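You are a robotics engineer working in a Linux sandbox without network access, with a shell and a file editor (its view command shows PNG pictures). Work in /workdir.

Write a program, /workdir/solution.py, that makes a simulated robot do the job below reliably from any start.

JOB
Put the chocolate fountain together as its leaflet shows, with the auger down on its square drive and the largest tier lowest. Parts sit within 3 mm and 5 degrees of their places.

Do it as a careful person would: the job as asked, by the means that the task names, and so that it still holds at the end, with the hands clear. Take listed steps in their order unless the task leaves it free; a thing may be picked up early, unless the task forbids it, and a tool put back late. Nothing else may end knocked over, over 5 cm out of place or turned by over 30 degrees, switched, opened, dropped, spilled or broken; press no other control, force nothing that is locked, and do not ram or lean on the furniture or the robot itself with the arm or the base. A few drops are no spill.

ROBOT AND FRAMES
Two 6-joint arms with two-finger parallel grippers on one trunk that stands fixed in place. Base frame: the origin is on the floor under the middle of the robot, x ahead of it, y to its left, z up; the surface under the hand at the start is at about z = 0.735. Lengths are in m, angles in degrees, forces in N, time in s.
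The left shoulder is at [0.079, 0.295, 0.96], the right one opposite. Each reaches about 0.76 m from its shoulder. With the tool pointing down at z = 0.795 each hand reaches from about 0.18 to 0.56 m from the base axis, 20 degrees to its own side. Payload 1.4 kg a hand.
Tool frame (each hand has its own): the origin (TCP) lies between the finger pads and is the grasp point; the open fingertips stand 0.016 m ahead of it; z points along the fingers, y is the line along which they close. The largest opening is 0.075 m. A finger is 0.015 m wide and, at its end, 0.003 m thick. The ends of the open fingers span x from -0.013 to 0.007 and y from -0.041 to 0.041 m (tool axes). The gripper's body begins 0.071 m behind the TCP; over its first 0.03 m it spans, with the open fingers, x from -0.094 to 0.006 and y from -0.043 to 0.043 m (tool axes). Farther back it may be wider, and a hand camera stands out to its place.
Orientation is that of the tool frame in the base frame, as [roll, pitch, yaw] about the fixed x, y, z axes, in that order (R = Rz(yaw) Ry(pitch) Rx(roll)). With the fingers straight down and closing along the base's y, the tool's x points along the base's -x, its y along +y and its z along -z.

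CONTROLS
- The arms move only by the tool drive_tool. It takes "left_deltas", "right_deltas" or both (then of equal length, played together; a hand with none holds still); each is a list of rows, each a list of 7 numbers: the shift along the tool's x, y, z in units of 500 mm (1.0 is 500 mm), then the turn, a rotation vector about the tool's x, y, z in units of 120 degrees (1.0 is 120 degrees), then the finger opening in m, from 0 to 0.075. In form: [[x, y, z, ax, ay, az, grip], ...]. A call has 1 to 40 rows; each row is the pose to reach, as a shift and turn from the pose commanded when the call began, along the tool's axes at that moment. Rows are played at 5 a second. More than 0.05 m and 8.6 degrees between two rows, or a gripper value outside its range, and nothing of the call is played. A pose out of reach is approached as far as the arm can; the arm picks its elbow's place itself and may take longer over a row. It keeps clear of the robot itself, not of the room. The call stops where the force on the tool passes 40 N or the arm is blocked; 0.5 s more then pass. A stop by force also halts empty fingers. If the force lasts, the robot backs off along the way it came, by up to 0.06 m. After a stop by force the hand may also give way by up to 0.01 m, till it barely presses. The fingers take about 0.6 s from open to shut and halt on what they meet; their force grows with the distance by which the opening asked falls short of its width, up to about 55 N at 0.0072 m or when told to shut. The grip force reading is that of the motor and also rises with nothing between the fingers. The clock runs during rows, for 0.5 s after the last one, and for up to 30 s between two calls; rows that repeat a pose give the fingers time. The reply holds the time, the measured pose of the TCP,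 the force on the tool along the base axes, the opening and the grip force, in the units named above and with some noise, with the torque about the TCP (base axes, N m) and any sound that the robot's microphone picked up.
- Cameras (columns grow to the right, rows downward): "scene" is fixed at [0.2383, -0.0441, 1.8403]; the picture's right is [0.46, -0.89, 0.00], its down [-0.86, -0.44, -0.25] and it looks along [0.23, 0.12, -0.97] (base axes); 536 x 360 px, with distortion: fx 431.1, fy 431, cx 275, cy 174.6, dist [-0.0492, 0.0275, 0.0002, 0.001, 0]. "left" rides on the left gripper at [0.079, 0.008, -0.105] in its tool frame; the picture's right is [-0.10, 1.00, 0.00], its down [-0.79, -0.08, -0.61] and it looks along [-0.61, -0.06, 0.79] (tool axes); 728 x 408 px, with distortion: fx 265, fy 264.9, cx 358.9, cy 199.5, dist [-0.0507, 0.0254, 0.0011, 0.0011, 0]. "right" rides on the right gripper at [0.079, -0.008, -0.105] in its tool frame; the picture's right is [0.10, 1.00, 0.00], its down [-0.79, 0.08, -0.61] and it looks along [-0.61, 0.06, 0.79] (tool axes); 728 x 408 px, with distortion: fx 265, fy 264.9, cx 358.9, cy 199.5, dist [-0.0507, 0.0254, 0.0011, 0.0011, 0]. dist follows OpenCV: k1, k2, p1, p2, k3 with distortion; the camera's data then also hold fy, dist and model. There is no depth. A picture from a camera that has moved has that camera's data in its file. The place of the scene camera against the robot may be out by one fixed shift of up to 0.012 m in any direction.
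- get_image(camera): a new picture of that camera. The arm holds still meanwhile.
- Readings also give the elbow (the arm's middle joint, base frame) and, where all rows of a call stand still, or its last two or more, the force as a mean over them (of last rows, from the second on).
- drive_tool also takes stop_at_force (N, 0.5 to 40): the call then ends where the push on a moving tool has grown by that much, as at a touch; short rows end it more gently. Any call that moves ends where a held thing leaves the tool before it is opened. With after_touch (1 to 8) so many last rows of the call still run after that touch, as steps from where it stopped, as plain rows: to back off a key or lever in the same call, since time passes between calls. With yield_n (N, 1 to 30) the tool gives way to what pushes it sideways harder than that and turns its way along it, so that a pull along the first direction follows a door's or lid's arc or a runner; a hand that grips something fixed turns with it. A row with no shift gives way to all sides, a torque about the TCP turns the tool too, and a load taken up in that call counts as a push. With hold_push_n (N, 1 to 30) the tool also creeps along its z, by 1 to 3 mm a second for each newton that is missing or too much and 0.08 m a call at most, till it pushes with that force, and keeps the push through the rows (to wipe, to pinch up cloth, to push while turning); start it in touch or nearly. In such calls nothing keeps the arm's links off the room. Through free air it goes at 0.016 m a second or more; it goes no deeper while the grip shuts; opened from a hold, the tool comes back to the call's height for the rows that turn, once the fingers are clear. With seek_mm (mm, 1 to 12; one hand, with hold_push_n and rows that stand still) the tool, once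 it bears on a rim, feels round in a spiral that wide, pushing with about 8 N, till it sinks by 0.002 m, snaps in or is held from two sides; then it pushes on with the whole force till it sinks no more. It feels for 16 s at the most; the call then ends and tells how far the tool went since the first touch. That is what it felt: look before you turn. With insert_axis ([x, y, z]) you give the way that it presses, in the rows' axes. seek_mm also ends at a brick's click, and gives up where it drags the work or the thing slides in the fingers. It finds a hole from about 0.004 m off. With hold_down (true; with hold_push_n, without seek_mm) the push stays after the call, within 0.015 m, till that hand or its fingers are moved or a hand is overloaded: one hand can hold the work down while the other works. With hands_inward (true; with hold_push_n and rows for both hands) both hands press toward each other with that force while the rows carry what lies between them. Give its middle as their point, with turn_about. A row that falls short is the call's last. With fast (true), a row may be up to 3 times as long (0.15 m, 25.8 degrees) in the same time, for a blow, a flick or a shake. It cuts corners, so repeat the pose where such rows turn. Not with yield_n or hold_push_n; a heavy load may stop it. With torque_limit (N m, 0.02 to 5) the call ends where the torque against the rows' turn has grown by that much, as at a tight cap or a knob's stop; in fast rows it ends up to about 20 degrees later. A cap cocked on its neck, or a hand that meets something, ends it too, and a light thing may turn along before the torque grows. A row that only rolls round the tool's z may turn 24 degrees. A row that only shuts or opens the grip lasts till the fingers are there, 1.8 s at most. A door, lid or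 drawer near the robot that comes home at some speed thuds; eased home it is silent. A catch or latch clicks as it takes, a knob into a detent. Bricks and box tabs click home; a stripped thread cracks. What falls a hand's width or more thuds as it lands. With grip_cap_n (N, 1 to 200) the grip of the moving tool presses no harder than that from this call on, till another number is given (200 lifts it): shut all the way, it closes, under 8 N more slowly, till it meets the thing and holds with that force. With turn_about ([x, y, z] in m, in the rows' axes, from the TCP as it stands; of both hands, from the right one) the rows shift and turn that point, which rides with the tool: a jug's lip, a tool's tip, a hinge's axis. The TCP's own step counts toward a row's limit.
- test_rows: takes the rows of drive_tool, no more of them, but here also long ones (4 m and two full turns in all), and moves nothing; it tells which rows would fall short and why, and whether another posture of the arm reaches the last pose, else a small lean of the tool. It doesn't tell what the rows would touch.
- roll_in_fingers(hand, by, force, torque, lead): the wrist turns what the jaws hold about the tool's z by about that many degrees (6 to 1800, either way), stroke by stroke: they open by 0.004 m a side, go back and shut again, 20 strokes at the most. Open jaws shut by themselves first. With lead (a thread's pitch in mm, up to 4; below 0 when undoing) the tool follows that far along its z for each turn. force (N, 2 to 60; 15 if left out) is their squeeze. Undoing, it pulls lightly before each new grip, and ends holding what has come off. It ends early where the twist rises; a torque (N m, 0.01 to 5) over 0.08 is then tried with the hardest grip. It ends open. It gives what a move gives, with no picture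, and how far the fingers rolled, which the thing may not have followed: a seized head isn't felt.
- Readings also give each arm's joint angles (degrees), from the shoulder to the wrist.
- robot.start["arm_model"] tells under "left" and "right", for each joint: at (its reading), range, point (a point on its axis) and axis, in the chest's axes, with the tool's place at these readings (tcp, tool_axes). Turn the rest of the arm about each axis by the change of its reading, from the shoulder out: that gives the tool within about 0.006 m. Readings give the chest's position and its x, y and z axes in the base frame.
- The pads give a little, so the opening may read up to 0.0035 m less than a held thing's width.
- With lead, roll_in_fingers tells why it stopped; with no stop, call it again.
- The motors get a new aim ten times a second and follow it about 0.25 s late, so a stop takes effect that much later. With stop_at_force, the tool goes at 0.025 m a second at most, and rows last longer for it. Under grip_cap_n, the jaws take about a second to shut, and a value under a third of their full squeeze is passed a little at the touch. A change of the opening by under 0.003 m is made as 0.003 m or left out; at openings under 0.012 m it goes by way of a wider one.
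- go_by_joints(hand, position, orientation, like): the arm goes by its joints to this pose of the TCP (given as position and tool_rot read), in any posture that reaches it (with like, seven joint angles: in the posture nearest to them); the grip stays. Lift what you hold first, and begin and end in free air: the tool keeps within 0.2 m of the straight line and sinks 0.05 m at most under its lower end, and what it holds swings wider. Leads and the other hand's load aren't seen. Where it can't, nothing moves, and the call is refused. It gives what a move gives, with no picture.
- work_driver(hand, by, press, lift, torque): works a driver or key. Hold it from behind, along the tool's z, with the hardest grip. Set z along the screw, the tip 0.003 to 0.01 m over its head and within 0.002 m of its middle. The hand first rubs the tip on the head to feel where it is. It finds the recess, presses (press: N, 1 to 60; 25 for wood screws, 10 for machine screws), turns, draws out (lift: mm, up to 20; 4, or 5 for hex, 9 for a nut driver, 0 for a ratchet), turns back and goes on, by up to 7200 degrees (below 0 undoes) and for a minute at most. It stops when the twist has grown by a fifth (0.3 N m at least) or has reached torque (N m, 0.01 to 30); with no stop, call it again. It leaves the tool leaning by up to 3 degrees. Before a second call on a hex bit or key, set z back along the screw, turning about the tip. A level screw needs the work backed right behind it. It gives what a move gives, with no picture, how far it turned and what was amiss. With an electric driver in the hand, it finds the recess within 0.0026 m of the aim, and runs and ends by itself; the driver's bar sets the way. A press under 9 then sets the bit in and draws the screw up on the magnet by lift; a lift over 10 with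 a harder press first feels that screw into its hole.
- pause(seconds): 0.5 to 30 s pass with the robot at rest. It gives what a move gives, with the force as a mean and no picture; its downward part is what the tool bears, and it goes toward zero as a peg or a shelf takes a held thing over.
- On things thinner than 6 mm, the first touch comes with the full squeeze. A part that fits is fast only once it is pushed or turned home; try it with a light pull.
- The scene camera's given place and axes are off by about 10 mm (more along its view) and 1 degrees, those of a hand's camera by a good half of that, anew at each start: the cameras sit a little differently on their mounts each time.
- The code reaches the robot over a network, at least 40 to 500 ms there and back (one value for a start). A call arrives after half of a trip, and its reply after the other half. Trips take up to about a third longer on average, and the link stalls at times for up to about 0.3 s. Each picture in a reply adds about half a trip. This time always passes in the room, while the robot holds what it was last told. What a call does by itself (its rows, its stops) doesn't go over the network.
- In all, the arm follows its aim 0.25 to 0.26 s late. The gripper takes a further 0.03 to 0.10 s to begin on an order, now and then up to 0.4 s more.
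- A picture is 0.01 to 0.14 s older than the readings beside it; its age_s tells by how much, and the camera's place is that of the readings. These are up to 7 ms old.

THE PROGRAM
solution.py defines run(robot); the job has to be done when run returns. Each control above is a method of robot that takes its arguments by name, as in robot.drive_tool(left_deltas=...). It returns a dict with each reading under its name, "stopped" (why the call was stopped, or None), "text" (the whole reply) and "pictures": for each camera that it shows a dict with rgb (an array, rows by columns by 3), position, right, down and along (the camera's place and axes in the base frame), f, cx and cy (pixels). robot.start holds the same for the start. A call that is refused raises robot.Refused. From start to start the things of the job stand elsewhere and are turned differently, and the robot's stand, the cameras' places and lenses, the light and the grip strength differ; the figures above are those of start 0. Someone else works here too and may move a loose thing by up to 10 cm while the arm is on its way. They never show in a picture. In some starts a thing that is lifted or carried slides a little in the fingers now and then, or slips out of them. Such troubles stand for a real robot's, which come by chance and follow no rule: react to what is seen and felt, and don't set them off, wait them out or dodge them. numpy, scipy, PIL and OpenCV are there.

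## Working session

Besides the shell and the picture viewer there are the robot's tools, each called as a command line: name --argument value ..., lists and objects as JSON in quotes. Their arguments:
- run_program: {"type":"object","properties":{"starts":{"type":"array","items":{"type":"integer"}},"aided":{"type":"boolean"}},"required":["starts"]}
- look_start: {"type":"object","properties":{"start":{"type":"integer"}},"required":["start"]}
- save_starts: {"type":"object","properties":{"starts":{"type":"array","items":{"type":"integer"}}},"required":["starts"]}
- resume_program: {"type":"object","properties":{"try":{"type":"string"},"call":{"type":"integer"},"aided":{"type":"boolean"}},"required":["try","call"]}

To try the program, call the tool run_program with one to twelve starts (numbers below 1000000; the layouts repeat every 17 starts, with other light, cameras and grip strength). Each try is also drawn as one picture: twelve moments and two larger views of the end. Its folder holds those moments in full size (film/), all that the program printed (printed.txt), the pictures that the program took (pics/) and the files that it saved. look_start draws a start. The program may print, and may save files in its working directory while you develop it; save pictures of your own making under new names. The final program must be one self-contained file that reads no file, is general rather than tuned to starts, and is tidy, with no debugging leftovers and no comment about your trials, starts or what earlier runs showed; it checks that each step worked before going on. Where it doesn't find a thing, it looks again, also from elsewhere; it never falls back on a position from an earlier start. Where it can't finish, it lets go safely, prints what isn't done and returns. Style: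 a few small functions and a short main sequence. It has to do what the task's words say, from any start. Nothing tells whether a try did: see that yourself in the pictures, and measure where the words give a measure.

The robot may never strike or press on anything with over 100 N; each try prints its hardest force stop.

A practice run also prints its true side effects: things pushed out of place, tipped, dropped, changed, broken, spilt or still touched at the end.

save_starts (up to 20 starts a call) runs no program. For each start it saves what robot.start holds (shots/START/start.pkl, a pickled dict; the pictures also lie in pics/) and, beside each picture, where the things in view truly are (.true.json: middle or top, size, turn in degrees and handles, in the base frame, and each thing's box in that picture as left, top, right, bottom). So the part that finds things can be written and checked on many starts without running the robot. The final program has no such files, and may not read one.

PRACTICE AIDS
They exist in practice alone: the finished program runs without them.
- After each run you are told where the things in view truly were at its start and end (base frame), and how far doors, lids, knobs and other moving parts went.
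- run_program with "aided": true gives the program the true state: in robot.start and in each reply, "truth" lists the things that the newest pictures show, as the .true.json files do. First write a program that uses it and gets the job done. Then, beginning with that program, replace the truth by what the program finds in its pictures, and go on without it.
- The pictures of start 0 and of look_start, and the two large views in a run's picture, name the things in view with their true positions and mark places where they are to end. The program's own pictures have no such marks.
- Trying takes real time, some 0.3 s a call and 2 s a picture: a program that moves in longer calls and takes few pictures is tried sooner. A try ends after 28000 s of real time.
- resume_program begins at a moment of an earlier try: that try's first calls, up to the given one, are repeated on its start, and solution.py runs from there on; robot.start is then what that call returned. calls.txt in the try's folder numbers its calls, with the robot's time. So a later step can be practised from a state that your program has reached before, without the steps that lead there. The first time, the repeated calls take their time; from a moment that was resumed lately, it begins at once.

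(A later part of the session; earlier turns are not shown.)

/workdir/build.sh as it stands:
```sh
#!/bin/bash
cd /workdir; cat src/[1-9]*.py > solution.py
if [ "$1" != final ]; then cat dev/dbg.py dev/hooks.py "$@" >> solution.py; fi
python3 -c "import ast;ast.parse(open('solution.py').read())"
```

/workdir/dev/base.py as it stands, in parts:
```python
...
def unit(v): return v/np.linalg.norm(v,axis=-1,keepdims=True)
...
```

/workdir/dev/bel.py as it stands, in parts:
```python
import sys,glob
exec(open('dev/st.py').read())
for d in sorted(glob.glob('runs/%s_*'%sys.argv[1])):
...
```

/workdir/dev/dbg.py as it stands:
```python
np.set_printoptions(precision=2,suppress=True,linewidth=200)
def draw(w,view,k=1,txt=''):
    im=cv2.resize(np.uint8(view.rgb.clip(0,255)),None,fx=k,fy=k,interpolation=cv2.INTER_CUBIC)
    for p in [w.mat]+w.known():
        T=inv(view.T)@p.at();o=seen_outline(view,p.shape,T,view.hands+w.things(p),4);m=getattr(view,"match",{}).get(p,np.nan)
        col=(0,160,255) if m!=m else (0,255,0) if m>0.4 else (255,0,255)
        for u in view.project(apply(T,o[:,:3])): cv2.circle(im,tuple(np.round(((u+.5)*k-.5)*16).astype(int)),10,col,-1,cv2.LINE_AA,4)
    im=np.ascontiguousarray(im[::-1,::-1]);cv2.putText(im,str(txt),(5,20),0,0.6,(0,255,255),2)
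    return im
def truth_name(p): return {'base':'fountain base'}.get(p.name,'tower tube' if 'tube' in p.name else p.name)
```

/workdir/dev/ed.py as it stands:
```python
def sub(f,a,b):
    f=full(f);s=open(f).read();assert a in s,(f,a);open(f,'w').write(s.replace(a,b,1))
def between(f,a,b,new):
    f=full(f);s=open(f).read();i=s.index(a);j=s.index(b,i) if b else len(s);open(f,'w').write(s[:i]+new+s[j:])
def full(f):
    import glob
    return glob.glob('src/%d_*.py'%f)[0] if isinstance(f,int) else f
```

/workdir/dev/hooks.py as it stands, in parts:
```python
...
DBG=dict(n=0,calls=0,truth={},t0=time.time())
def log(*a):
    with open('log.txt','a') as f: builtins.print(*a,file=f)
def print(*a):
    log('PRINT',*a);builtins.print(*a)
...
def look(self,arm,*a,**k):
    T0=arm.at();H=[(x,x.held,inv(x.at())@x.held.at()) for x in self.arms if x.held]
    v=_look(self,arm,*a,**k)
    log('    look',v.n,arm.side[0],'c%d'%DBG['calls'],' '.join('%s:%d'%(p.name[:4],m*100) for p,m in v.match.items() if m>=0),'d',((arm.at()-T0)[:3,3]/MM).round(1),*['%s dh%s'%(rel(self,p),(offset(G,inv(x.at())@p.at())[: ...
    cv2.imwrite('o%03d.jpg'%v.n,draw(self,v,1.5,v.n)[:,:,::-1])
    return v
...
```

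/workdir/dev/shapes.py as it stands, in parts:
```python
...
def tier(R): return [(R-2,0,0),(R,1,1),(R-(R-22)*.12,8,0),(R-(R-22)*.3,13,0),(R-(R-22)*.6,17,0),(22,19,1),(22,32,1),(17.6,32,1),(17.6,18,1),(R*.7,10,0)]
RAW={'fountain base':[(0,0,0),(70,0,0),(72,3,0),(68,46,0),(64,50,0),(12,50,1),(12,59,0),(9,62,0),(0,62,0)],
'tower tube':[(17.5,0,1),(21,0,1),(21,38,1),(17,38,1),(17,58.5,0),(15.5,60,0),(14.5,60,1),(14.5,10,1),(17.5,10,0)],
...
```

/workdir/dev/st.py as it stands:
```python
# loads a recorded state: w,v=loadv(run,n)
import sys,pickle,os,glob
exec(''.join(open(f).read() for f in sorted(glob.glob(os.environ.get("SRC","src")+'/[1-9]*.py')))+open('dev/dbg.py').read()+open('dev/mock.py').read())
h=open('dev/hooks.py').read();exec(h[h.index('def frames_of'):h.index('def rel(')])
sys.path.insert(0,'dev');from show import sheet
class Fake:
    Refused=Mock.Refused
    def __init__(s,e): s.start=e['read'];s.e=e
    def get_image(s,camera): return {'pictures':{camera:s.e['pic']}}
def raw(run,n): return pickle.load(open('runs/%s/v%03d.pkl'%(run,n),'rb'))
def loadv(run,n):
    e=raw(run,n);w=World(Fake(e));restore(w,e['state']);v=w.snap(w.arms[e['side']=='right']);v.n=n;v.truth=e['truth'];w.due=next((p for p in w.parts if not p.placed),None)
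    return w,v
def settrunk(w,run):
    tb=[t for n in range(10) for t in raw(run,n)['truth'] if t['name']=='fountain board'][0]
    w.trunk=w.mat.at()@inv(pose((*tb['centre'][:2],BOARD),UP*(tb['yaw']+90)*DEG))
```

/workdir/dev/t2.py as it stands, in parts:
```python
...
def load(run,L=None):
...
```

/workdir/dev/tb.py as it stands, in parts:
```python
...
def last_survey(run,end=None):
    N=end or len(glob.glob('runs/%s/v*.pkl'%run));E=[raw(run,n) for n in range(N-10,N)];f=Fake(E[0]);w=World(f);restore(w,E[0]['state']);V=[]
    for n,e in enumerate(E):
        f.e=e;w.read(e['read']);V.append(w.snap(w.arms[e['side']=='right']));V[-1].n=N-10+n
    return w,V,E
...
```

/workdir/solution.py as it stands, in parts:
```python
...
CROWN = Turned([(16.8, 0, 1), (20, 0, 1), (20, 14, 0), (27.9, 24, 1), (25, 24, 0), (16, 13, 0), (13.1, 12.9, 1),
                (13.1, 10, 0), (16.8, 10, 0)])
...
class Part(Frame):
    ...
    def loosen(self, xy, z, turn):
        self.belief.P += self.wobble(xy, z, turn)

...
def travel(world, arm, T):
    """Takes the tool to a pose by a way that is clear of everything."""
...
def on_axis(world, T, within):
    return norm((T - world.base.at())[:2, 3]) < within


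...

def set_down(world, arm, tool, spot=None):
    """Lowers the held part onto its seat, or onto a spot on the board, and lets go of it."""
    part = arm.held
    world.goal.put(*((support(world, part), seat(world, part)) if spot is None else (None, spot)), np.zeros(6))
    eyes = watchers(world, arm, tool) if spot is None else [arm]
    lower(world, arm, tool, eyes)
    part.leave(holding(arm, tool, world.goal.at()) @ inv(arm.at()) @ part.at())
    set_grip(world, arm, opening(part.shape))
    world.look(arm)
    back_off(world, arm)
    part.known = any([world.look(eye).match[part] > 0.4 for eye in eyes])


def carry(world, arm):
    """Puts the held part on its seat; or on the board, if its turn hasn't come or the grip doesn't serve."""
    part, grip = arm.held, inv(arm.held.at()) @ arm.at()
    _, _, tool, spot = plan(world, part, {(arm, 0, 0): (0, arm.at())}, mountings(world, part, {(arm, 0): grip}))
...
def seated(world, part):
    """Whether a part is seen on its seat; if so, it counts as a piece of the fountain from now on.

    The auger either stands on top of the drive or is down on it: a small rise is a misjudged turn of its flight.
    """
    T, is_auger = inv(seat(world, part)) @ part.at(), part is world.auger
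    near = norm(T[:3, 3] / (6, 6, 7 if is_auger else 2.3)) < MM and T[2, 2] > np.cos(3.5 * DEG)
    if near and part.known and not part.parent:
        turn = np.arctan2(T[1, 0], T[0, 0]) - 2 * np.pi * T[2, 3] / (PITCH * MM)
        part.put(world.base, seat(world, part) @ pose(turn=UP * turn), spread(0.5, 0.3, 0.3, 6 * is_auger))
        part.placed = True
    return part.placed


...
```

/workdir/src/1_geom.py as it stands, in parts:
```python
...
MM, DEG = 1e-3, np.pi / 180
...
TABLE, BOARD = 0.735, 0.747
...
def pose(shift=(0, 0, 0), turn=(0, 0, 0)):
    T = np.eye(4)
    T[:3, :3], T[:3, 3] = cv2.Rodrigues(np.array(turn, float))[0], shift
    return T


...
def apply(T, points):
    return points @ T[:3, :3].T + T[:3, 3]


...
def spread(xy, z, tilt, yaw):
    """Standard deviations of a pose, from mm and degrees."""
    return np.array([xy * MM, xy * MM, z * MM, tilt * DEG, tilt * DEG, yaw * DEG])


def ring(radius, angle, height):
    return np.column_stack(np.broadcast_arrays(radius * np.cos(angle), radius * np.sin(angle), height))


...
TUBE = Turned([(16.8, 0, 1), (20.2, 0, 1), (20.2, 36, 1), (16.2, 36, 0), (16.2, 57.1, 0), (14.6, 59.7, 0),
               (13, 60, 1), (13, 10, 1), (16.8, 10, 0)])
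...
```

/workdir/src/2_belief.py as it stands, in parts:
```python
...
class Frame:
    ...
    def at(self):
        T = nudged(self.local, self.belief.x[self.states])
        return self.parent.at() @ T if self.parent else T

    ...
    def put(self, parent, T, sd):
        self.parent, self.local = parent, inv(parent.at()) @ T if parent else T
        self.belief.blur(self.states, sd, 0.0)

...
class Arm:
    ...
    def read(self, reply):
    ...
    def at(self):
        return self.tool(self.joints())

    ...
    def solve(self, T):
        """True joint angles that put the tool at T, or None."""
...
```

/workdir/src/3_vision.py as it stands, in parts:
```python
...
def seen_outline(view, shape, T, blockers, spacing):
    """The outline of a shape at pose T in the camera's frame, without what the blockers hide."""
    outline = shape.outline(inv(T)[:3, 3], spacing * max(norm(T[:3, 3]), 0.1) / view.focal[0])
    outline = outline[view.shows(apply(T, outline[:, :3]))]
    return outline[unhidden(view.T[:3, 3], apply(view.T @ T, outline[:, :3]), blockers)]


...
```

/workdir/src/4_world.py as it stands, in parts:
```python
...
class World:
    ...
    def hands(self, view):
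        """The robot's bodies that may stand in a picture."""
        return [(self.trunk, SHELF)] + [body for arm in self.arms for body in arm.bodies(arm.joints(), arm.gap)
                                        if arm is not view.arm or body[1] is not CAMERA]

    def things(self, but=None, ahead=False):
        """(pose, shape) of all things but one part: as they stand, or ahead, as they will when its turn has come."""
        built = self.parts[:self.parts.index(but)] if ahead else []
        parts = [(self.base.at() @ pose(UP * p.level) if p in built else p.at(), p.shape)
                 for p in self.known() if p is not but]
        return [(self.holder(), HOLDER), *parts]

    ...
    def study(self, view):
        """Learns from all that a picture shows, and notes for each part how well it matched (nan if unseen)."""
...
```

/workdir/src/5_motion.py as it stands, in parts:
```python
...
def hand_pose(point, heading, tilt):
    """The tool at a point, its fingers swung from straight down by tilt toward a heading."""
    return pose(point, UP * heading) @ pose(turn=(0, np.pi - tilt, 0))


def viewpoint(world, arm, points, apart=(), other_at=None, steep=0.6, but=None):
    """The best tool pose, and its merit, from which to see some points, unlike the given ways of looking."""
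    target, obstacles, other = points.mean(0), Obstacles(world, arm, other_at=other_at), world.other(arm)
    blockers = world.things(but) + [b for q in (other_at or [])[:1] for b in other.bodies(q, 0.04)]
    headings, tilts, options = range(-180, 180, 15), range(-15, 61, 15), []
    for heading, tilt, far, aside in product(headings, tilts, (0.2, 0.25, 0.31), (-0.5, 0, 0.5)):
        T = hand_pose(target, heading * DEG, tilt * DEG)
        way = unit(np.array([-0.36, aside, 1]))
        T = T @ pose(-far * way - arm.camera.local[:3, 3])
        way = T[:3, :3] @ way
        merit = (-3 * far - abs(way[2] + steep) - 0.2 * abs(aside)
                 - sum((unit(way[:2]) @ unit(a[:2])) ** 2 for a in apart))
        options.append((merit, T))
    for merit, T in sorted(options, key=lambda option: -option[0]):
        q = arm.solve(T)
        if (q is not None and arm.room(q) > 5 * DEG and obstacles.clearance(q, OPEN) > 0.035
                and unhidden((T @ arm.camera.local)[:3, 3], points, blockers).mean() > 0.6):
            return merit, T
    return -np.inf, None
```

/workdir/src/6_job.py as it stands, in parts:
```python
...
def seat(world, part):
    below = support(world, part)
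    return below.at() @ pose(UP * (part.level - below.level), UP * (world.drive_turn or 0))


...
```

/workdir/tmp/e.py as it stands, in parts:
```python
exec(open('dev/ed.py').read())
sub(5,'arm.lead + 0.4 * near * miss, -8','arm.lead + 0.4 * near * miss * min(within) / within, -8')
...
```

```bash
cd /workdir && export OMP_NUM_THREADS=1 OPENBLAS_NUM_THREADS=1; cat > dev/lean.py <<'E'
import sys,glob
exec(open('dev/st.py').read())
run=sys.argv[1];N=len(glob.glob('runs/%s/v*.pkl'%run));last={}
for n in range(N):
    e=raw(run,n)
    for t in e['truth'] or []: last[t['name']+(str(round(t['centre'][2],2)) if 'tube' in t['name'] else '')]=np.array(t['centre'])
    if n<N-int(sys.argv[2]): continue
    w,v=loadv(run,n)
    P=[p for p in w.parts if p.placed and p is not w.auger];before={p:p.at() for p in P}
    for p in P[::-1]: p.put(None,before[p],spread(2,0.2,0.1,0))
    w.study(v)
    way=unit((w.base.at()-v.T)[:2,3]);across=np.array([-way[1],way[0]])
    out=[]
    for p in P:
        k=truth_name(p)+(str(round(BOARD+p.level+0.03,2)) if p.shape is TUBE else '')
        if v.match[p]>0.45 and k in last:
            out.append('%s %.1f'%(p.name[:4],((p.at()-before[w.base])[:2,3]-(last[k]-last['fountain base'])[:2])@across/MM))
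    print(n,e['side'][0],'hd%4.0f d%3.0f z%4.0f'%(np.arctan2(way[1],way[0])/DEG,norm((w.base.at()-v.T)[:2,3])/MM,v.T[2,3]/MM),'mat%.1f'%v.match[w.mat],' '.join(out))
E
(python3 dev/lean.py 023_start128 30 > tmp/o1.txt 2>&1 &  python3 dev/lean.py 023_start134 30 > tmp/o2.txt 2>&1; wait); cat tmp/o1.txt; echo; cat tmp/o2.txt
```

```text
112 l hd -44 d284 z1080 mat1.0 basi -1.6 larg -0.6 medi -2.5
113 r hd  50 d141 z 972 mat1.0 medi -5.2
114 l hd -44 d284 z1080 mat0.6 basi -2.0 larg -0.9 medi -2.3
115 r hd  49 d135 z 972 mat1.0 medi -2.2
116 r hd  48 d182 z1037 mat1.0 medi -4.6
117 l hd -44 d284 z1081 mat0.6 basi -3.5 larg -2.3 medi -2.9
118 r hd  59 d218 z 884 mat0.8 
119 r hd  59 d219 z 834 mat0.7 
120 r hd  58 d219 z 823 mat0.6 
121 r hd  58 d220 z 881 mat0.7 
122 r hd  52 d133 z1071 mat0.8 medi -3.8 uppe -3.6
123 l hd -44 d280 z1083 mat1.0 basi -1.3 larg -0.2 medi -1.7 uppe -1.8
124 r hd  52 d130 z1042 mat0.9 medi -4.9 uppe -4.1
125 l hd -44 d280 z1083 mat1.0 basi -1.8 larg -0.8 medi -2.2 uppe -2.3
126 r hd  52 d127 z1011 mat0.9 basi -6.4 medi -4.5 uppe -3.8
127 l hd -44 d280 z1082 mat1.0 basi -2.0 larg -1.1 medi -2.3 uppe -1.8
128 r hd  51 d126 z1011 mat0.9 basi -6.3 medi -2.3 uppe -1.7
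129 r hd  51 d172 z1078 mat0.8 basi -6.0 uppe -5.9
130 l hd -44 d280 z1083 mat0.7 basi -2.9 larg -2.0 medi -3.2 uppe -2.7
131 r hd 100 d252 z 874 mat0.5 base -0.6 larg -1.8
132 r hd 100 d255 z 825 mat0.4 base -0.9 basi -1.0
133 r hd 100 d255 z 814 mat0.2 base -1.1
134 r hd  99 d253 z 866 mat0.7 base -1.6 larg -4.1
135 r hd  53 d131 z1059 mat0.8 smal -6.5
136 l hd -44 d248 z1025 mat1.0 medi -2.5 uppe -2.5 smal -3.3
137 r hd  53 d130 z1032 mat0.9 smal -6.4
138 l hd -44 d248 z1024 mat1.0 medi -3.3 smal -3.3
139 r hd  51 d127 z1033 mat0.7 basi -4.5 medi -2.2 smal -1.9
140 r hd  49 d172 z1099 mat0.8 basi -0.1 medi -5.8 smal -1.4
141 l hd -44 d248 z1025 mat0.6 medi -3.2 uppe -2.4 smal -4.3

106 r hd  60 d282 z1078 mat0.9 basi -0.8 larg -0.2 medi -1.2
107 l hd -48 d138 z 987 mat1.0 medi 1.4
108 l hd -46 d181 z1050 mat0.9 medi 0.5
109 r hd  60 d282 z1080 mat0.9 basi -0.9 larg -0.3 medi -1.2
110 r hd  38 d267 z 877 mat0.8 base 0.1 basi 1.1 larg -2.9 medi -1.9
111 r hd  38 d269 z 830 mat0.5 basi -0.5 larg -0.4
112 r hd  38 d271 z 818 mat0.5 basi -2.1 larg -0.5
113 r hd  38 d267 z 874 mat0.8 base 1.5
114 r hd  45 d136 z1061 mat1.0 medi -2.3 uppe -1.1
115 l hd -46 d281 z1085 mat1.0 basi -0.3 larg 0.8 medi 1.0 uppe 0.8
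116 r hd  45 d136 z1039 mat1.0 medi -1.4 uppe -0.9
117 l hd -46 d281 z1085 mat1.0 basi 0.2 larg 0.9 medi 0.9 uppe 1.0
118 r hd  45 d134 z1023 mat1.0 medi -0.7 uppe -1.2
119 l hd -46 d282 z1085 mat1.0 basi -1.0 larg 0.0 medi -0.4
120 r hd  46 d135 z1020 mat1.0 medi 0.0 uppe -0.3
121 l hd -46 d282 z1085 mat1.0 basi -0.2 larg 1.0 medi 0.4
122 r hd  46 d136 z1016 mat1.0 medi -1.1 uppe -1.2
123 r hd  45 d179 z1077 mat1.0 medi -0.7 uppe -0.2
124 l hd -46 d282 z1085 mat1.0 basi -0.3 larg 0.9 medi 0.1 uppe 0.6
125 r hd  59 d237 z 857 mat1.0 base -1.2 basi -1.0 lowe -0.6 larg -0.9 medi 0.2 smal -0.9
126 r hd  59 d239 z 806 mat0.8 base -2.5 medi -1.1
127 r hd  60 d244 z 794 mat0.0 base -0.3 larg -0.8
128 r hd  59 d240 z 850 mat0.9 base -0.2 basi -0.5 larg -1.4 medi -0.4 smal -1.3
129 r hd  35 d138 z1040 mat1.0 uppe -0.6 smal -1.4
130 l hd -61 d249 z1028 mat1.0 medi 1.6 uppe 2.7 smal 2.6
131 r hd  35 d139 z1017 mat1.0 medi -1.4 smal -1.7
132 l hd -61 d250 z1028 mat1.0 medi 1.6 smal 2.6
133 r hd  35 d138 z1016 mat1.0 medi -2.0 smal -2.3
134 r hd  34 d203 z1056 mat1.0 medi -0.7 smal -1.9
135 l hd -61 d250 z1028 mat1.0 medi 1.3 uppe 2.1 smal 2.2
```

```bash
cd /workdir && export OMP_NUM_THREADS=1 OPENBLAS_NUM_THREADS=1; python3 - <<'E'
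exec(open('dev/ed.py').read())
sub(5,"steep=0.6, but=None):","steep=0.6, but=None, distances=(0.2, 0.25, 0.31)):")
sub(5,"product(headings, tilts, (0.2, 0.25, 0.31), (-0.5, 0, 0.5))","product(headings, tilts, distances, (-0.5, 0, 0.5))")
E
cat > dev/vp.py <<'E'
import sys,json
exec(open('dev/st.py').read())
w,v=loadv('023_start134',135)
for a in w.arms:
    a.root.put(None,a.root.local,np.zeros(6));w.belief.x[a.offsets]=0;w.belief.x[a.sag]=0
w.trunk=pose();cr=w.parts[-1];cr.put(w.base,seat(w,cr),np.zeros(6))
steep,h=float(sys.argv[1]),float(sys.argv[2]);D=eval(sys.argv[3])
for d in sorted(glob.glob('shots/*'),key=lambda s:int(s[6:])):
    tr={}
    for f in glob.glob(d+'/**/*.true.json',recursive=True):
        j=json.load(open(f));j=j if isinstance(j,list) else j.get('things',j)
        tr.update({t['name']:t for t in j})
    w.base.put(None,pose((*tr['fountain base']['centre'][:2],BOARD)),np.zeros(6));w.mat.put(None,pose((*tr['fountain board']['centre'][:2],BOARD)),np.zeros(6))
    for a in w.arms: a.q=a.solve(hand_pose((0.30,0.44*a.sign,1.06),0,20*DEG))
    pts,ways,out=apply(w.base.at(),ring(0.1,np.arange(12)*np.pi/6,h)),[],''
    for a in w.arms:
        m,T=viewpoint(w,a,pts,ways,steep=steep,distances=D)
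        if T is None: out+=' NONE';continue
        a.q=a.solve(T);v.arm=a;v.T=a.camera.at();v.hands=w.hands(v);way=(w.base.at()-v.T)[:3,3];ways.append(T[:3,2])
        out+=' | hd%4.0f d%3.0f z%4.0f '%(np.arctan2(way[1],way[0])/DEG,norm(way[:2])/MM,v.T[2,3]/MM)+' '.join('%s%3d'%(p.name[:2],len(seen_outline(v,p.shape,inv(v.T)@p.at(),v.hands+w.things(p),4))) for p in (w.mat,w.base,w.parts[8],cr))
    print(d[6:].rjust(2),w.base.at()[:2,3],out)
E
ls shots/3 shots/3/pics; python3 dev/vp.py 0.3 0.08 "(0.28,0.32)"
```

```text
shots/3:
pics
start.pkl

shots/3/pics:
000_left.json
000_left.png
000_left.true.json
000_right.json
000_right.png
000_right.true.json
000_scene.json
000_scene.png
000_scene.true.json
 0 [0.53 0.08]  | hd -90 d276 z 877 ma130 ba 48 sm111 cr 41 | hd   0 d275 z 877 ma168 ba 44 sm114 cr 34
 1 [0.43 0.01]  | hd -90 d276 z 877 ma130 ba 48 sm111 cr 41 | hd   0 d253 z 947 ma153 ba 34 sm109 cr 40
 2 [0.39 0.03]  | hd -90 d276 z 877 ma129 ba 48 sm111 cr 41 | hd   0 d253 z 947 ma153 ba 34 sm109 cr 40
 3 [0.39 0.03]  | hd -90 d276 z 877 ma129 ba 48 sm111 cr 41 | hd   0 d253 z 947 ma153 ba 34 sm109 cr 40
 4 [0.36 0.02]  | hd -90 d276 z 877 ma128 ba 48 sm111 cr 41 | hd   0 d253 z 947 ma154 ba 34 sm109 cr 40
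 5 [ 0.43 -0.12]  | hd -90 d276 z 877 ma129 ba 48 sm111 cr 41 | hd   0 d253 z 947 ma153 ba 34 sm109 cr 40
 6 [0.41 0.01]  | hd -90 d276 z 877 ma105 ba 48 sm111 cr 41 | hd   0 d253 z 947 ma163 ba 34 sm109 cr 40
 7 [0.39 0.03]  | hd -90 d276 z 877 ma129 ba 48 sm111 cr 41 | hd   0 d253 z 947 ma153 ba 34 sm109 cr 40
 8 [0.54 0.03]  | hd -90 d276 z 877 ma129 ba 48 sm111 cr 41 | hd   0 d275 z 877 ma168 ba 45 sm114 cr 34
 9 [ 0.38 -0.09]  | hd -90 d276 z 877 ma130 ba 48 sm111 cr 41 | hd   0 d253 z 947 ma152 ba 34 sm109 cr 40
10 [ 0.48 -0.03]  | hd -90 d276 z 877 ma130 ba 48 sm111 cr 41 | hd   0 d253 z 947 ma153 ba 34 sm109 cr 40
11 [0.43 0.03]  | hd -90 d276 z 877 ma129 ba 48 sm111 cr 41 | hd   0 d253 z 947 ma153 ba 34 sm109 cr 40
12 [0.43 0.04]  | hd -90 d276 z 877 ma130 ba 48 sm111 cr 41 | hd   0 d253 z 947 ma153 ba 34 sm109 cr 40
13 [ 0.43 -0.01]  | hd -90 d276 z 877 ma129 ba 48 sm111 cr 41 | hd   0 d253 z 947 ma153 ba 34 sm109 cr 40
14 [0.38 0.01]  | hd -90 d276 z 877 ma131 ba 48 sm111 cr 41 | hd   0 d253 z 947 ma151 ba 34 sm109 cr 40
15 [ 0.48 -0.03]  | hd -90 d276 z 877 ma129 ba 48 sm111 cr 41 | hd   0 d253 z 947 ma153 ba 34 sm109 cr 40
16 [ 0.49 -0.13]  | hd -90 d276 z 877 ma125 ba 48 sm111 cr 41 | hd   0 d253 z 947 ma164 ba 34 sm109 cr 40
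```

```bash
cd /workdir && export OMP_NUM_THREADS=1 OPENBLAS_NUM_THREADS=1; sed -i 's/viewpoint(w,a,pts,ways,/viewpoint(w,a,pts,[np.array([1,a.sign])],/; s/v.T\[2,3\]\/MM)+/v.T[2,3]\/MM)+"room%2.0f wx%3.0f "%(a.room(a.q)\/DEG,a.chain(a.q,a.root.at())[3][0,3]\/MM)+/' dev/vp.py; python3 dev/vp.py 0.3 0.08 "(0.28,0.32)"
```

```text
 0 [0.53 0.08]  | hd -45 d275 z 877 room32 wx276 ma158 ba 45 sm111 cr 38 | hd  45 d276 z 877 room45 wx283 ma165 ba 45 sm115 cr 34
 1 [0.43 0.01]  | hd -45 d275 z 877 room16 wx184 ma156 ba 45 sm111 cr 38 | hd  45 d276 z 877 room18 wx186 ma166 ba 44 sm115 cr 34
 2 [0.39 0.03]  | hd -45 d253 z 946 room32 wx190 ma182 ba 35 sm109 cr 37 | hd  45 d253 z 947 room39 wx197 ma180 ba 34 sm109 cr 39
 3 [0.39 0.03]  | hd -45 d253 z 946 room32 wx190 ma182 ba 35 sm109 cr 37 | hd  45 d253 z 947 room38 wx195 ma180 ba 34 sm109 cr 39
 4 [0.36 0.02]  | hd -45 d253 z 946 room30 wx166 ma116 ba 35 sm109 cr 37 | hd  45 d253 z 947 room34 wx171 ma116 ba 34 sm109 cr 39
 5 [ 0.43 -0.12]  | hd -45 d275 z 877 room36 wx202 ma158 ba 45 sm111 cr 38 | hd  45 d276 z 877 room14 wx184 ma165 ba 46 sm115 cr 34
 6 [0.41 0.01]  | hd -45 d253 z 946 room36 wx210 ma176 ba 35 sm109 cr 37 | hd  45 d253 z 947 room39 wx213 ma177 ba 34 sm109 cr 39
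 7 [0.39 0.03]  | hd -45 d253 z 946 room32 wx190 ma182 ba 35 sm109 cr 37 | hd  45 d253 z 947 room38 wx195 ma180 ba 34 sm109 cr 39
 8 [0.54 0.03]  | hd -45 d275 z 877 room35 wx281 ma157 ba 45 sm111 cr 38 | hd  45 d276 z 877 room39 wx284 ma165 ba 45 sm115 cr 34
 9 [ 0.38 -0.09]  | hd -45 d253 z 946 room47 wx198 ma182 ba 35 sm109 cr 37 | hd  45 d253 z 947 room28 wx181 ma181 ba 35 sm109 cr 39
10 [ 0.48 -0.03]  | hd -45 d275 z 877 room28 wx234 ma156 ba 45 sm111 cr 38 | hd  45 d276 z 877 room24 wx230 ma165 ba 45 sm115 cr 34
11 [0.43 0.03]  | hd -45 d275 z 877 room15 wx184 ma158 ba 45 sm111 cr 38 | hd  45 d276 z 877 room20 wx190 ma165 ba 44 sm115 cr 34
12 [0.43 0.04]  | hd -45 d275 z 877 room13 wx179 ma157 ba 45 sm111 cr 38 | hd  45 d275 z 877 room22 wx190 ma166 ba 44 sm115 cr 34
13 [ 0.43 -0.01]  | hd -45 d275 z 877 room17 wx184 ma158 ba 45 sm111 cr 38 | hd  45 d276 z 877 room16 wx182 ma165 ba 44 sm115 cr 34
14 [0.38 0.01]  | hd -45 d253 z 946 room33 wx190 ma181 ba 35 sm109 cr 37 | hd  45 d253 z 947 room36 wx193 ma180 ba 34 sm109 cr 39
15 [ 0.48 -0.03]  | hd -45 d275 z 877 room29 wx236 ma158 ba 45 sm111 cr 38 | hd  45 d276 z 877 room24 wx232 ma165 ba 45 sm115 cr 34
16 [ 0.49 -0.13]  | hd -45 d275 z 877 room46 wx252 ma161 ba 45 sm111 cr 38 | hd  45 d276 z 877 room25 wx241 ma165 ba 46 sm115 cr 34
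```

```bash
cd /workdir && python3 - <<'E'
exec(open('dev/ed.py').read())
sub(6,'''def set_down(world, arm, tool, spot=None):''','''def inspect(world):
    """Looks at the whole fountain from two sides, to see how far its parts stand off the base's axis."""
    points = apply(world.base.at(), ring(0.1, np.arange(12) * np.pi / 6, 0.08))
    for part in world.parts[1:]:
        part.loosen(1.5, 0, 0)
    for arm in world.arms:
        _, T = viewpoint(world, arm, points, [np.array([1, arm.sign])], steep=0.3, distances=(0.28, 0.32))
        if T is not None:
            travel(world, arm, T)
            world.look(arm)


def set_down(world, arm, tool, spot=None):''')
sub(6,'''for eye in eyes])


def carry''','''for eye in eyes])
    if part.shape is CROWN and part.known and spot is None:
        inspect(world)


def carry''')
sub(6,'''    The auger either stands on top of the drive or is down on it: a small rise is a misjudged turn of its flight.
''','''    The auger either stands on top of the drive or is down on it: a small rise is a misjudged turn of its flight.
    The crown has to be near the base's axis, which keeps the parts under it near that, too.
''')
sub(6,'''    if near and part.known and not part.parent:''','''    centred = part.shape is not CROWN or on_axis(world, part.at(), 2 * MM)
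    if near and centred and part.known and not part.parent:''')
E
cat >> dev/hooks.py <<'E'
def leans(w): return ' '.join('%s%s'%(p.name[:4],((p.at()-w.base.at())[:2,3]/MM).round(1).tolist()) for p in [w.basin,*w.parts[4:9:2],w.parts[-1]]).replace(', ',',')
_inspect=inspect
def inspect(w):
    a=leans(w);_inspect(w);T={t['name']:np.array(t['centre']) for n in (1,2) for t in pickle.load(open('v%03d.pkl'%(DBG['n']-n),'rb'))['truth'] or []}
    log('LEAN before',a);log('LEAN after ',leans(w))
    if 'fountain base' in T: log('LEAN truth ',*['%s%s'%(k[:4],((T[k]-T['fountain base'])[:2]/MM).round().astype(int)) for k in ('basin','large tier','medium tier','small tier','crown') if k in T])
E
cat > dev/push.py <<'E'
PUSH=dict(on=True,a=np.random.default_rng().uniform(0,7))
_track=track
def track(w,p,h):
    return pose(ring(4*MM*(p.shape is CROWN and PUSH['on'] and h<0.005),PUSH['a'],0)[0])@_track(w,p,h)
_inspect2=inspect
def inspect(w): PUSH['on']=False;_inspect2(w)
E
./build.sh dev/push.py && wc -l solution.py
```

```text
1585 solution.py
```

run_program --starts '[158,159,160,161,162,169]' --aided true

```text
start 158: the program ran to its end; ended at 1115 s after 508 calls; force stops 0; side effects: none; picture: runs/027_start158/film.png
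truly, at the start (base frame, m): fountain base middle [0.435, -0.125, 0.787], turned -90.0 degrees; tower tube middle [0.308, 0.016, 0.777], turned 119.0 degrees; basin middle [0.446, 0.183, 0.763], turned -7.0 degrees; tower tube middle [0.261, -0.093, 0.777], turned -40.0 degrees; auger middle [0.465, 0.0, 0.833], turned -90.0 degrees; medium tier middle [0.325, -0.295, 0.763], turned -90.0 degrees; large tier middle [0.528, -0.467, 0.76], turned 77.0 degrees; tower tube middle [0.238, 0.046, 0.777], turned 92.0 degrees; crown middle [0.28, -0.179, 0.759], turned 55.0 degrees; small tier middle [0.31, -0.425, 0.763], turned -90.0 degrees; fountain board middle [0.375, -0.125, 0.753], turned -90.0 degrees; fountain leaflet middle [0.679, -0.087, 0.868], turned -87.0 degrees
truly, at the end (base frame, m): fountain base middle [0.435, -0.125, 0.787], turned -90.0 degrees; tower tube middle [0.436, -0.125, 0.849], turned 55.0 degrees; basin middle [0.436, -0.125, 0.813], turned -47.0 degrees; tower tube middle [0.437, -0.125, 0.899], turned -121.0 degrees; auger middle [0.435, -0.125, 0.895], turned -90.0 degrees; medium tier middle [0.437, -0.125, 0.903], turned -137.0 degrees; large tier middle [0.436, -0.125, 0.853], turned 135.0 degrees; tower tube middle [0.437, -0.125, 0.949], turned 19.0 degrees; crown middle [0.437, -0.125, 0.981], turned -38.0 degrees; small tier middle [0.437, -0.125, 0.953], turned 24.0 degrees
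crown: it is no longer where it was
The fountain is complete.

start 159: the program ran to its end; ended at 733 s after 394 calls; force stops 0; side effects: none; picture: runs/027_start159/film.png
truly, at the start (base frame, m): fountain base middle [0.406, 0.012, 0.787], turned -170.0 degrees; tower tube middle [0.381, 0.342, 0.777], turned -11.0 degrees; basin middle [0.535, 0.25, 0.763], turned -90.0 degrees; tower tube middle [0.39, 0.212, 0.777], turned -90.0 degrees; auger middle [0.565, 0.1, 0.833], turned -90.0 degrees; medium tier middle [0.411, -0.183, 0.763], turned 162.0 degrees; large tier middle [0.558, -0.363, 0.763], turned -147.0 degrees; tower tube middle [0.36, 0.135, 0.777], turned -73.0 degrees; crown middle [0.539, -0.137, 0.759], turned 170.0 degrees; small tier middle [0.41, -0.325, 0.763], turned -90.0 degrees; fountain board middle [0.475, -0.025, 0.753], turned -90.0 degrees
truly, at the end (base frame, m): fountain base middle [0.406, 0.012, 0.787], turned -170.0 degrees; basin middle [0.406, 0.012, 0.813], turned -139.0 degrees; tower tube middle [0.405, 0.013, 0.899], turned -116.0 degrees; auger middle [0.406, 0.012, 0.895], turned -80.0 degrees; medium tier middle [0.405, 0.013, 0.903], turned -176.0 degrees; large tier middle [0.406, 0.013, 0.853], turned -138.0 degrees; tower tube middle [0.406, 0.013, 0.949], turned -73.0 degrees; crown middle [0.405, 0.013, 0.981], turned -165.0 degrees; small tier middle [0.405, 0.013, 0.953], turned -43.0 degrees
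The fountain is complete.

start 160: the program ran to its end; ended at 768 s after 402 calls; force stops 0; side effects: none; picture: runs/027_start160/film.png
truly, at the start (base frame, m): fountain base middle [0.385, 0.025, 0.787], turned -90.0 degrees; tower tube middle [0.263, 0.027, 0.777], turned -159.0 degrees; basin middle [0.385, 0.3, 0.763], turned -90.0 degrees; tower tube middle [0.226, 0.097, 0.777], turned 78.0 degrees; auger middle [0.415, 0.15, 0.833], turned -90.0 degrees; medium tier middle [0.275, -0.145, 0.763], turned -90.0 degrees; large tier middle [0.403, -0.267, 0.763], turned -90.0 degrees; tower tube middle [0.234, 0.381, 0.777], turned 31.0 degrees; crown middle [0.391, -0.12, 0.759], turned 23.0 degrees; small tier middle [0.26, -0.323, 0.763], turned 130.0 degrees; fountain board middle [0.325, 0.025, 0.753], turned -90.0 degrees; fountain leaflet middle [0.645, 0.09, 0.868], turned -89.0 degrees
truly, at the end (base frame, m): fountain base middle [0.385, 0.025, 0.787], turned -90.0 degrees; basin middle [0.385, 0.026, 0.813], turned -130.0 degrees; tower tube middle [0.385, 0.026, 0.899], turned 155.0 degrees; medium tier middle [0.385, 0.026, 0.903], turned -132.0 degrees; large tier middle [0.385, 0.026, 0.853], turned -92.0 degrees; tower tube middle [0.385, 0.026, 0.949], turned -119.0 degrees; crown middle [0.385, 0.026, 0.981], turned 39.0 degrees; small tier middle [0.385, 0.026, 0.953], turned -93.0 degrees
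The fountain is complete.

start 161: the program ran to its end; ended at 962 s after 427 calls; force stops 0; side effects: none; picture: runs/027_start161/film.png
truly, at the start (base frame, m): fountain base middle [0.535, 0.025, 0.787], turned -90.0 degrees; tower tube middle [0.367, 0.263, 0.777], turned -46.0 degrees; basin middle [0.533, 0.352, 0.763], turned -88.0 degrees; tower tube middle [0.457, 0.184, 0.777], turned -72.0 degrees; auger middle [0.565, 0.15, 0.833], turned -90.0 degrees; medium tier middle [0.393, -0.093, 0.763], turned -88.0 degrees; large tier middle [0.618, -0.305, 0.763], turned -169.0 degrees; tower tube middle [0.373, 0.348, 0.777], turned 178.0 degrees; crown middle [0.518, -0.108, 0.759], turned -166.0 degrees; small tier middle [0.434, -0.303, 0.763], turned -14.0 degrees; fountain board middle [0.475, 0.025, 0.753], turned -90.0 degrees
truly, at the end (base frame, m): fountain base middle [0.535, 0.025, 0.787], turned -90.0 degrees; tower tube middle [0.535, 0.025, 0.849], turned -125.0 degrees; basin middle [0.535, 0.025, 0.813], turned -179.0 degrees; tower tube middle [0.536, 0.025, 0.949], turned -90.0 degrees; medium tier middle [0.535, 0.025, 0.903], turned -57.0 degrees; large tier middle [0.535, 0.025, 0.853], turned -175.0 degrees; tower tube middle [0.536, 0.025, 0.899], turned 71.0 degrees; crown middle [0.536, 0.026, 0.981], turned -162.0 degrees; small tier middle [0.536, 0.025, 0.953], turned 30.0 degrees
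basin: it is no longer where it was
The fountain is complete.

start 162: the program ran to its end; ended at 872 s after 406 calls; force stops 0; side effects: none; picture: runs/027_start162/film.png
truly, at the start (base frame, m): fountain base middle [0.381, -0.086, 0.787], turned -90.0 degrees; tower tube middle [0.232, 0.277, 0.777], turned -124.0 degrees; basin middle [0.425, 0.276, 0.763], turned -116.0 degrees; tower tube middle [0.197, 0.092, 0.777], turned -146.0 degrees; auger middle [0.412, 0.039, 0.833], turned -90.0 degrees; medium tier middle [0.27, -0.255, 0.763], turned -90.0 degrees; large tier middle [0.4, -0.361, 0.763], turned -90.0 degrees; tower tube middle [0.234, 0.02, 0.777], turned 146.0 degrees; crown middle [0.44, -0.208, 0.759], turned -84.0 degrees; small tier middle [0.272, -0.4, 0.763], turned -99.0 degrees; fountain board middle [0.321, -0.085, 0.753], turned -90.0 degrees; fountain leaflet middle [0.636, -0.107, 0.868], turned -84.0 degrees
truly, at the end (base frame, m): fountain base middle [0.381, -0.086, 0.787], turned -90.0 degrees; tower tube middle [0.382, -0.086, 0.949], turned 178.0 degrees; basin middle [0.381, -0.086, 0.813], turned -176.0 degrees; tower tube middle [0.381, -0.086, 0.899], turned 86.0 degrees; medium tier middle [0.382, -0.085, 0.903], turned -128.0 degrees; large tier middle [0.382, -0.086, 0.853], turned -117.0 degrees; crown middle [0.382, -0.087, 0.981], turned -117.0 degrees; small tier middle [0.381, -0.086, 0.953], turned 28.0 degrees
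The fountain is complete.

start 169: the program ran to its end; ended at 777 s after 402 calls; force stops 0; side effects: none; picture: runs/027_start169/film.png
truly, at the start (base frame, m): fountain base middle [0.491, -0.133, 0.787], turned -178.0 degrees; tower tube middle [0.205, 0.318, 0.756], turned 176.0 degrees; basin middle [0.527, 0.224, 0.763], turned -38.0 degrees; tower tube middle [0.355, -0.191, 0.777], turned 18.0 degrees; auger middle [0.515, 0.0, 0.833], turned -90.0 degrees; medium tier middle [0.347, -0.324, 0.763], turned -155.0 degrees; large tier middle [0.517, -0.382, 0.763], turned 102.0 degrees; tower tube middle [0.468, 0.023, 0.777], turned 174.0 degrees; crown middle [0.52, -0.265, 0.759], turned -90.0 degrees; small tier middle [0.365, -0.52, 0.76], turned 120.0 degrees
truly, at the end (base frame, m): fountain base middle [0.491, -0.133, 0.787], turned -178.0 degrees; tower tube middle [0.491, -0.133, 0.949], turned -80.0 degrees; basin middle [0.492, -0.132, 0.813], turned -87.0 degrees; tower tube middle [0.491, -0.133, 0.849], turned 63.0 degrees; medium tier middle [0.491, -0.133, 0.903], turned -56.0 degrees; large tier middle [0.492, -0.133, 0.853], turned 123.0 degrees; tower tube middle [0.491, -0.133, 0.899], turned -176.0 degrees; crown middle [0.491, -0.134, 0.981], turned -114.0 degrees; small tier middle [0.49, -0.134, 0.953], turned -168.0 degrees
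The fountain is complete.
```

```bash
cd /workdir && cp bak/final021.py solution.py; for d in $(ls -d runs/* | tail -6); do echo $d; sed -n '/PICK crown/,$p' $d/log.txt | grep -B3 "LEAN before" | grep look | sed 's/  */ /g' | cut -c1-130; grep "LEAN\|PICK crown" $d/log.txt; done
```

```text
runs/027_start158
 look 140 l c444 base:75 basi:58 lowe:95 larg:84 medi:71 uppe:100 smal:75 crow:14 mat:88 d [0.4 0.3 0. ]
 look 141 r c446 base:71 basi:66 larg:82 medi:67 uppe:100 smal:81 crow:34 mat:96 d [ 1.1 -1.4 0.1]
 look 164 l c504 base:77 basi:65 lowe:94 larg:87 medi:71 smal:80 crow:88 mat:89 d [ 0.1 0.9 -1.2]
 look 165 r c506 base:76 basi:65 larg:78 midd:100 medi:70 smal:76 crow:82 mat:99 d [-0.4 0.5 -0.4]
PICK crown c370 rt1364
LEAN before basi[0.6,-0.6] larg[-0.1,-0.5] medi[0.1,-0.1] smal[0.5,-0.4] crow[-12.6,-8.1]
LEAN after  basi[0.3,-0.4] larg[0.3,-0.5] medi[0.9,0.0] smal[1.2,-0.5] crow[-11.8,-8.1]
LEAN truth  basi[1 0] larg[1 0] medi[2 0] smal[2 0] crow[  63 -134]
PICK crown c446 rt2064
PICK crown c471 rt2125
LEAN before basi[0.4,-0.9] larg[0.9,-1.0] medi[1.3,-0.4] smal[1.7,-0.6] crow[1.2,-0.6]
LEAN after  basi[0.4,-0.7] larg[0.9,-1.0] medi[1.4,-0.7] smal[2.3,-0.5] crow[1.3,-0.4]
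LEAN truth  basi[1 0] larg[1 0] medi[2 0] smal[2 0] crow[2 0]
runs/027_start159
 look 132 l c390 base:88 basi:83 larg:74 medi:70 uppe:100 smal:82 crow:78 mat:97 d [ 0.9 -0.3 0.4]
 look 133 r c392 base:94 basi:78 larg:72 midd:94 medi:83 uppe:68 smal:81 crow:76 mat:79 d [ 0.2 -0.7 -0.5]
PICK crown c358 rt1212
LEAN before basi[-0.7,0.0] larg[-0.2,0.0] medi[-0.7,0.7] smal[-1.4,0.1] crow[-2.0,-0.2]
LEAN after  basi[-0.5,0.1] larg[0.1,0.5] medi[-1.0,0.6] smal[-1.3,-0.5] crow[-1.9,-0.3]
LEAN truth  basi[0 0] larg[0 1] medi[-1  1] smal[-1  1] crow[-1  1]
runs/027_start160
 look 136 l c398 base:94 basi:71 larg:80 midd:87 medi:79 uppe:93 smal:85 crow:96 mat:96 d [ 0.3 0.1 -0.1]
 look 137 r c400 base:95 basi:77 larg:74 midd:93 medi:75 uppe:89 smal:82 crow:92 mat:99 d [-0.3 -0.4 -0.8]
PICK crown c346 rt1156
LEAN before basi[0.2,0.2] larg[-0.1,0.6] medi[0.6,-0.1] smal[0.5,0.2] crow[0.4,0.7]
LEAN after  basi[-0.1,-0.0] larg[0.2,0.5] medi[0.5,0.2] smal[0.1,0.8] crow[1.3,0.6]
LEAN truth  basi[0 1] larg[0 1] medi[0 1] smal[0 1] crow[0 1]
runs/027_start161
 look 143 l c423 base:88 basi:67 larg:89 medi:80 smal:80 crow:86 mat:98 d [ 0.1 0.2 -0. ]
 look 144 r c425 base:80 basi:72 lowe:98 larg:89 medi:72 smal:72 crow:76 mat:99 d [-0.7 0.9 -0.1]
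PICK crown c395 rt1497
LEAN before basi[-0.6,0.5] larg[0.4,0.1] medi[0.1,0.1] smal[0.8,0.1] crow[0.3,0.0]
LEAN after  basi[-0.5,0.2] larg[0.4,0.3] medi[0.3,0.1] smal[1.1,-0.1] crow[0.9,0.9]
LEAN truth  basi[0 0] larg[0 0] medi[0 0] smal[1 0] crow[1 1]
runs/027_start162
 look 132 l c400 base:93 basi:80 larg:84 midd:97 medi:89 uppe:87 smal:89 crow:92 mat:99 d [-0.6 -1. 0.5]
 look 133 r c402 base:81 basi:70 larg:66 midd:87 medi:78 uppe:80 smal:80 crow:94 mat:99 d [-0.1 -0.3 -0.3]
PICK crown c368 rt1314
LEAN before basi[-1.2,-0.5] larg[0.2,-0.5] medi[-0.1,-0.3] smal[-0.4,-1.0] crow[-0.3,-1.7]
LEAN after  basi[-0.6,-0.3] larg[0.6,-0.3] medi[0.4,-0.1] smal[0.5,-1.2] crow[0.9,-1.9]
LEAN truth  basi[0 0] larg[1 0] medi[1 1] smal[0 0] crow[ 1 -1]
PICK crown c402 rt1430
runs/027_start169
 look 132 l c398 base:94 basi:64 lowe:92 larg:87 medi:68 smal:88 crow:93 mat:97 d [ 0.6 0.7 -0.1]
 look 133 r c400 base:89 basi:64 lowe:91 larg:85 medi:74 smal:88 crow:73 mat:99 d [0. 0.2 0. ]
PICK crown c364 rt1184
LEAN before basi[0.4,0.5] larg[1.1,0.1] medi[-0.2,0.1] smal[-0.5,-0.7] crow[-0.7,-0.9]
LEAN after  basi[0.3,0.2] larg[0.5,-0.2] medi[-0.4,-0.1] smal[-0.6,-1.0] crow[-0.0,-1.1]
LEAN truth  basi[1 1] larg[1 0] medi[0 0] smal[-1 -1] crow[ 0 -1]
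```

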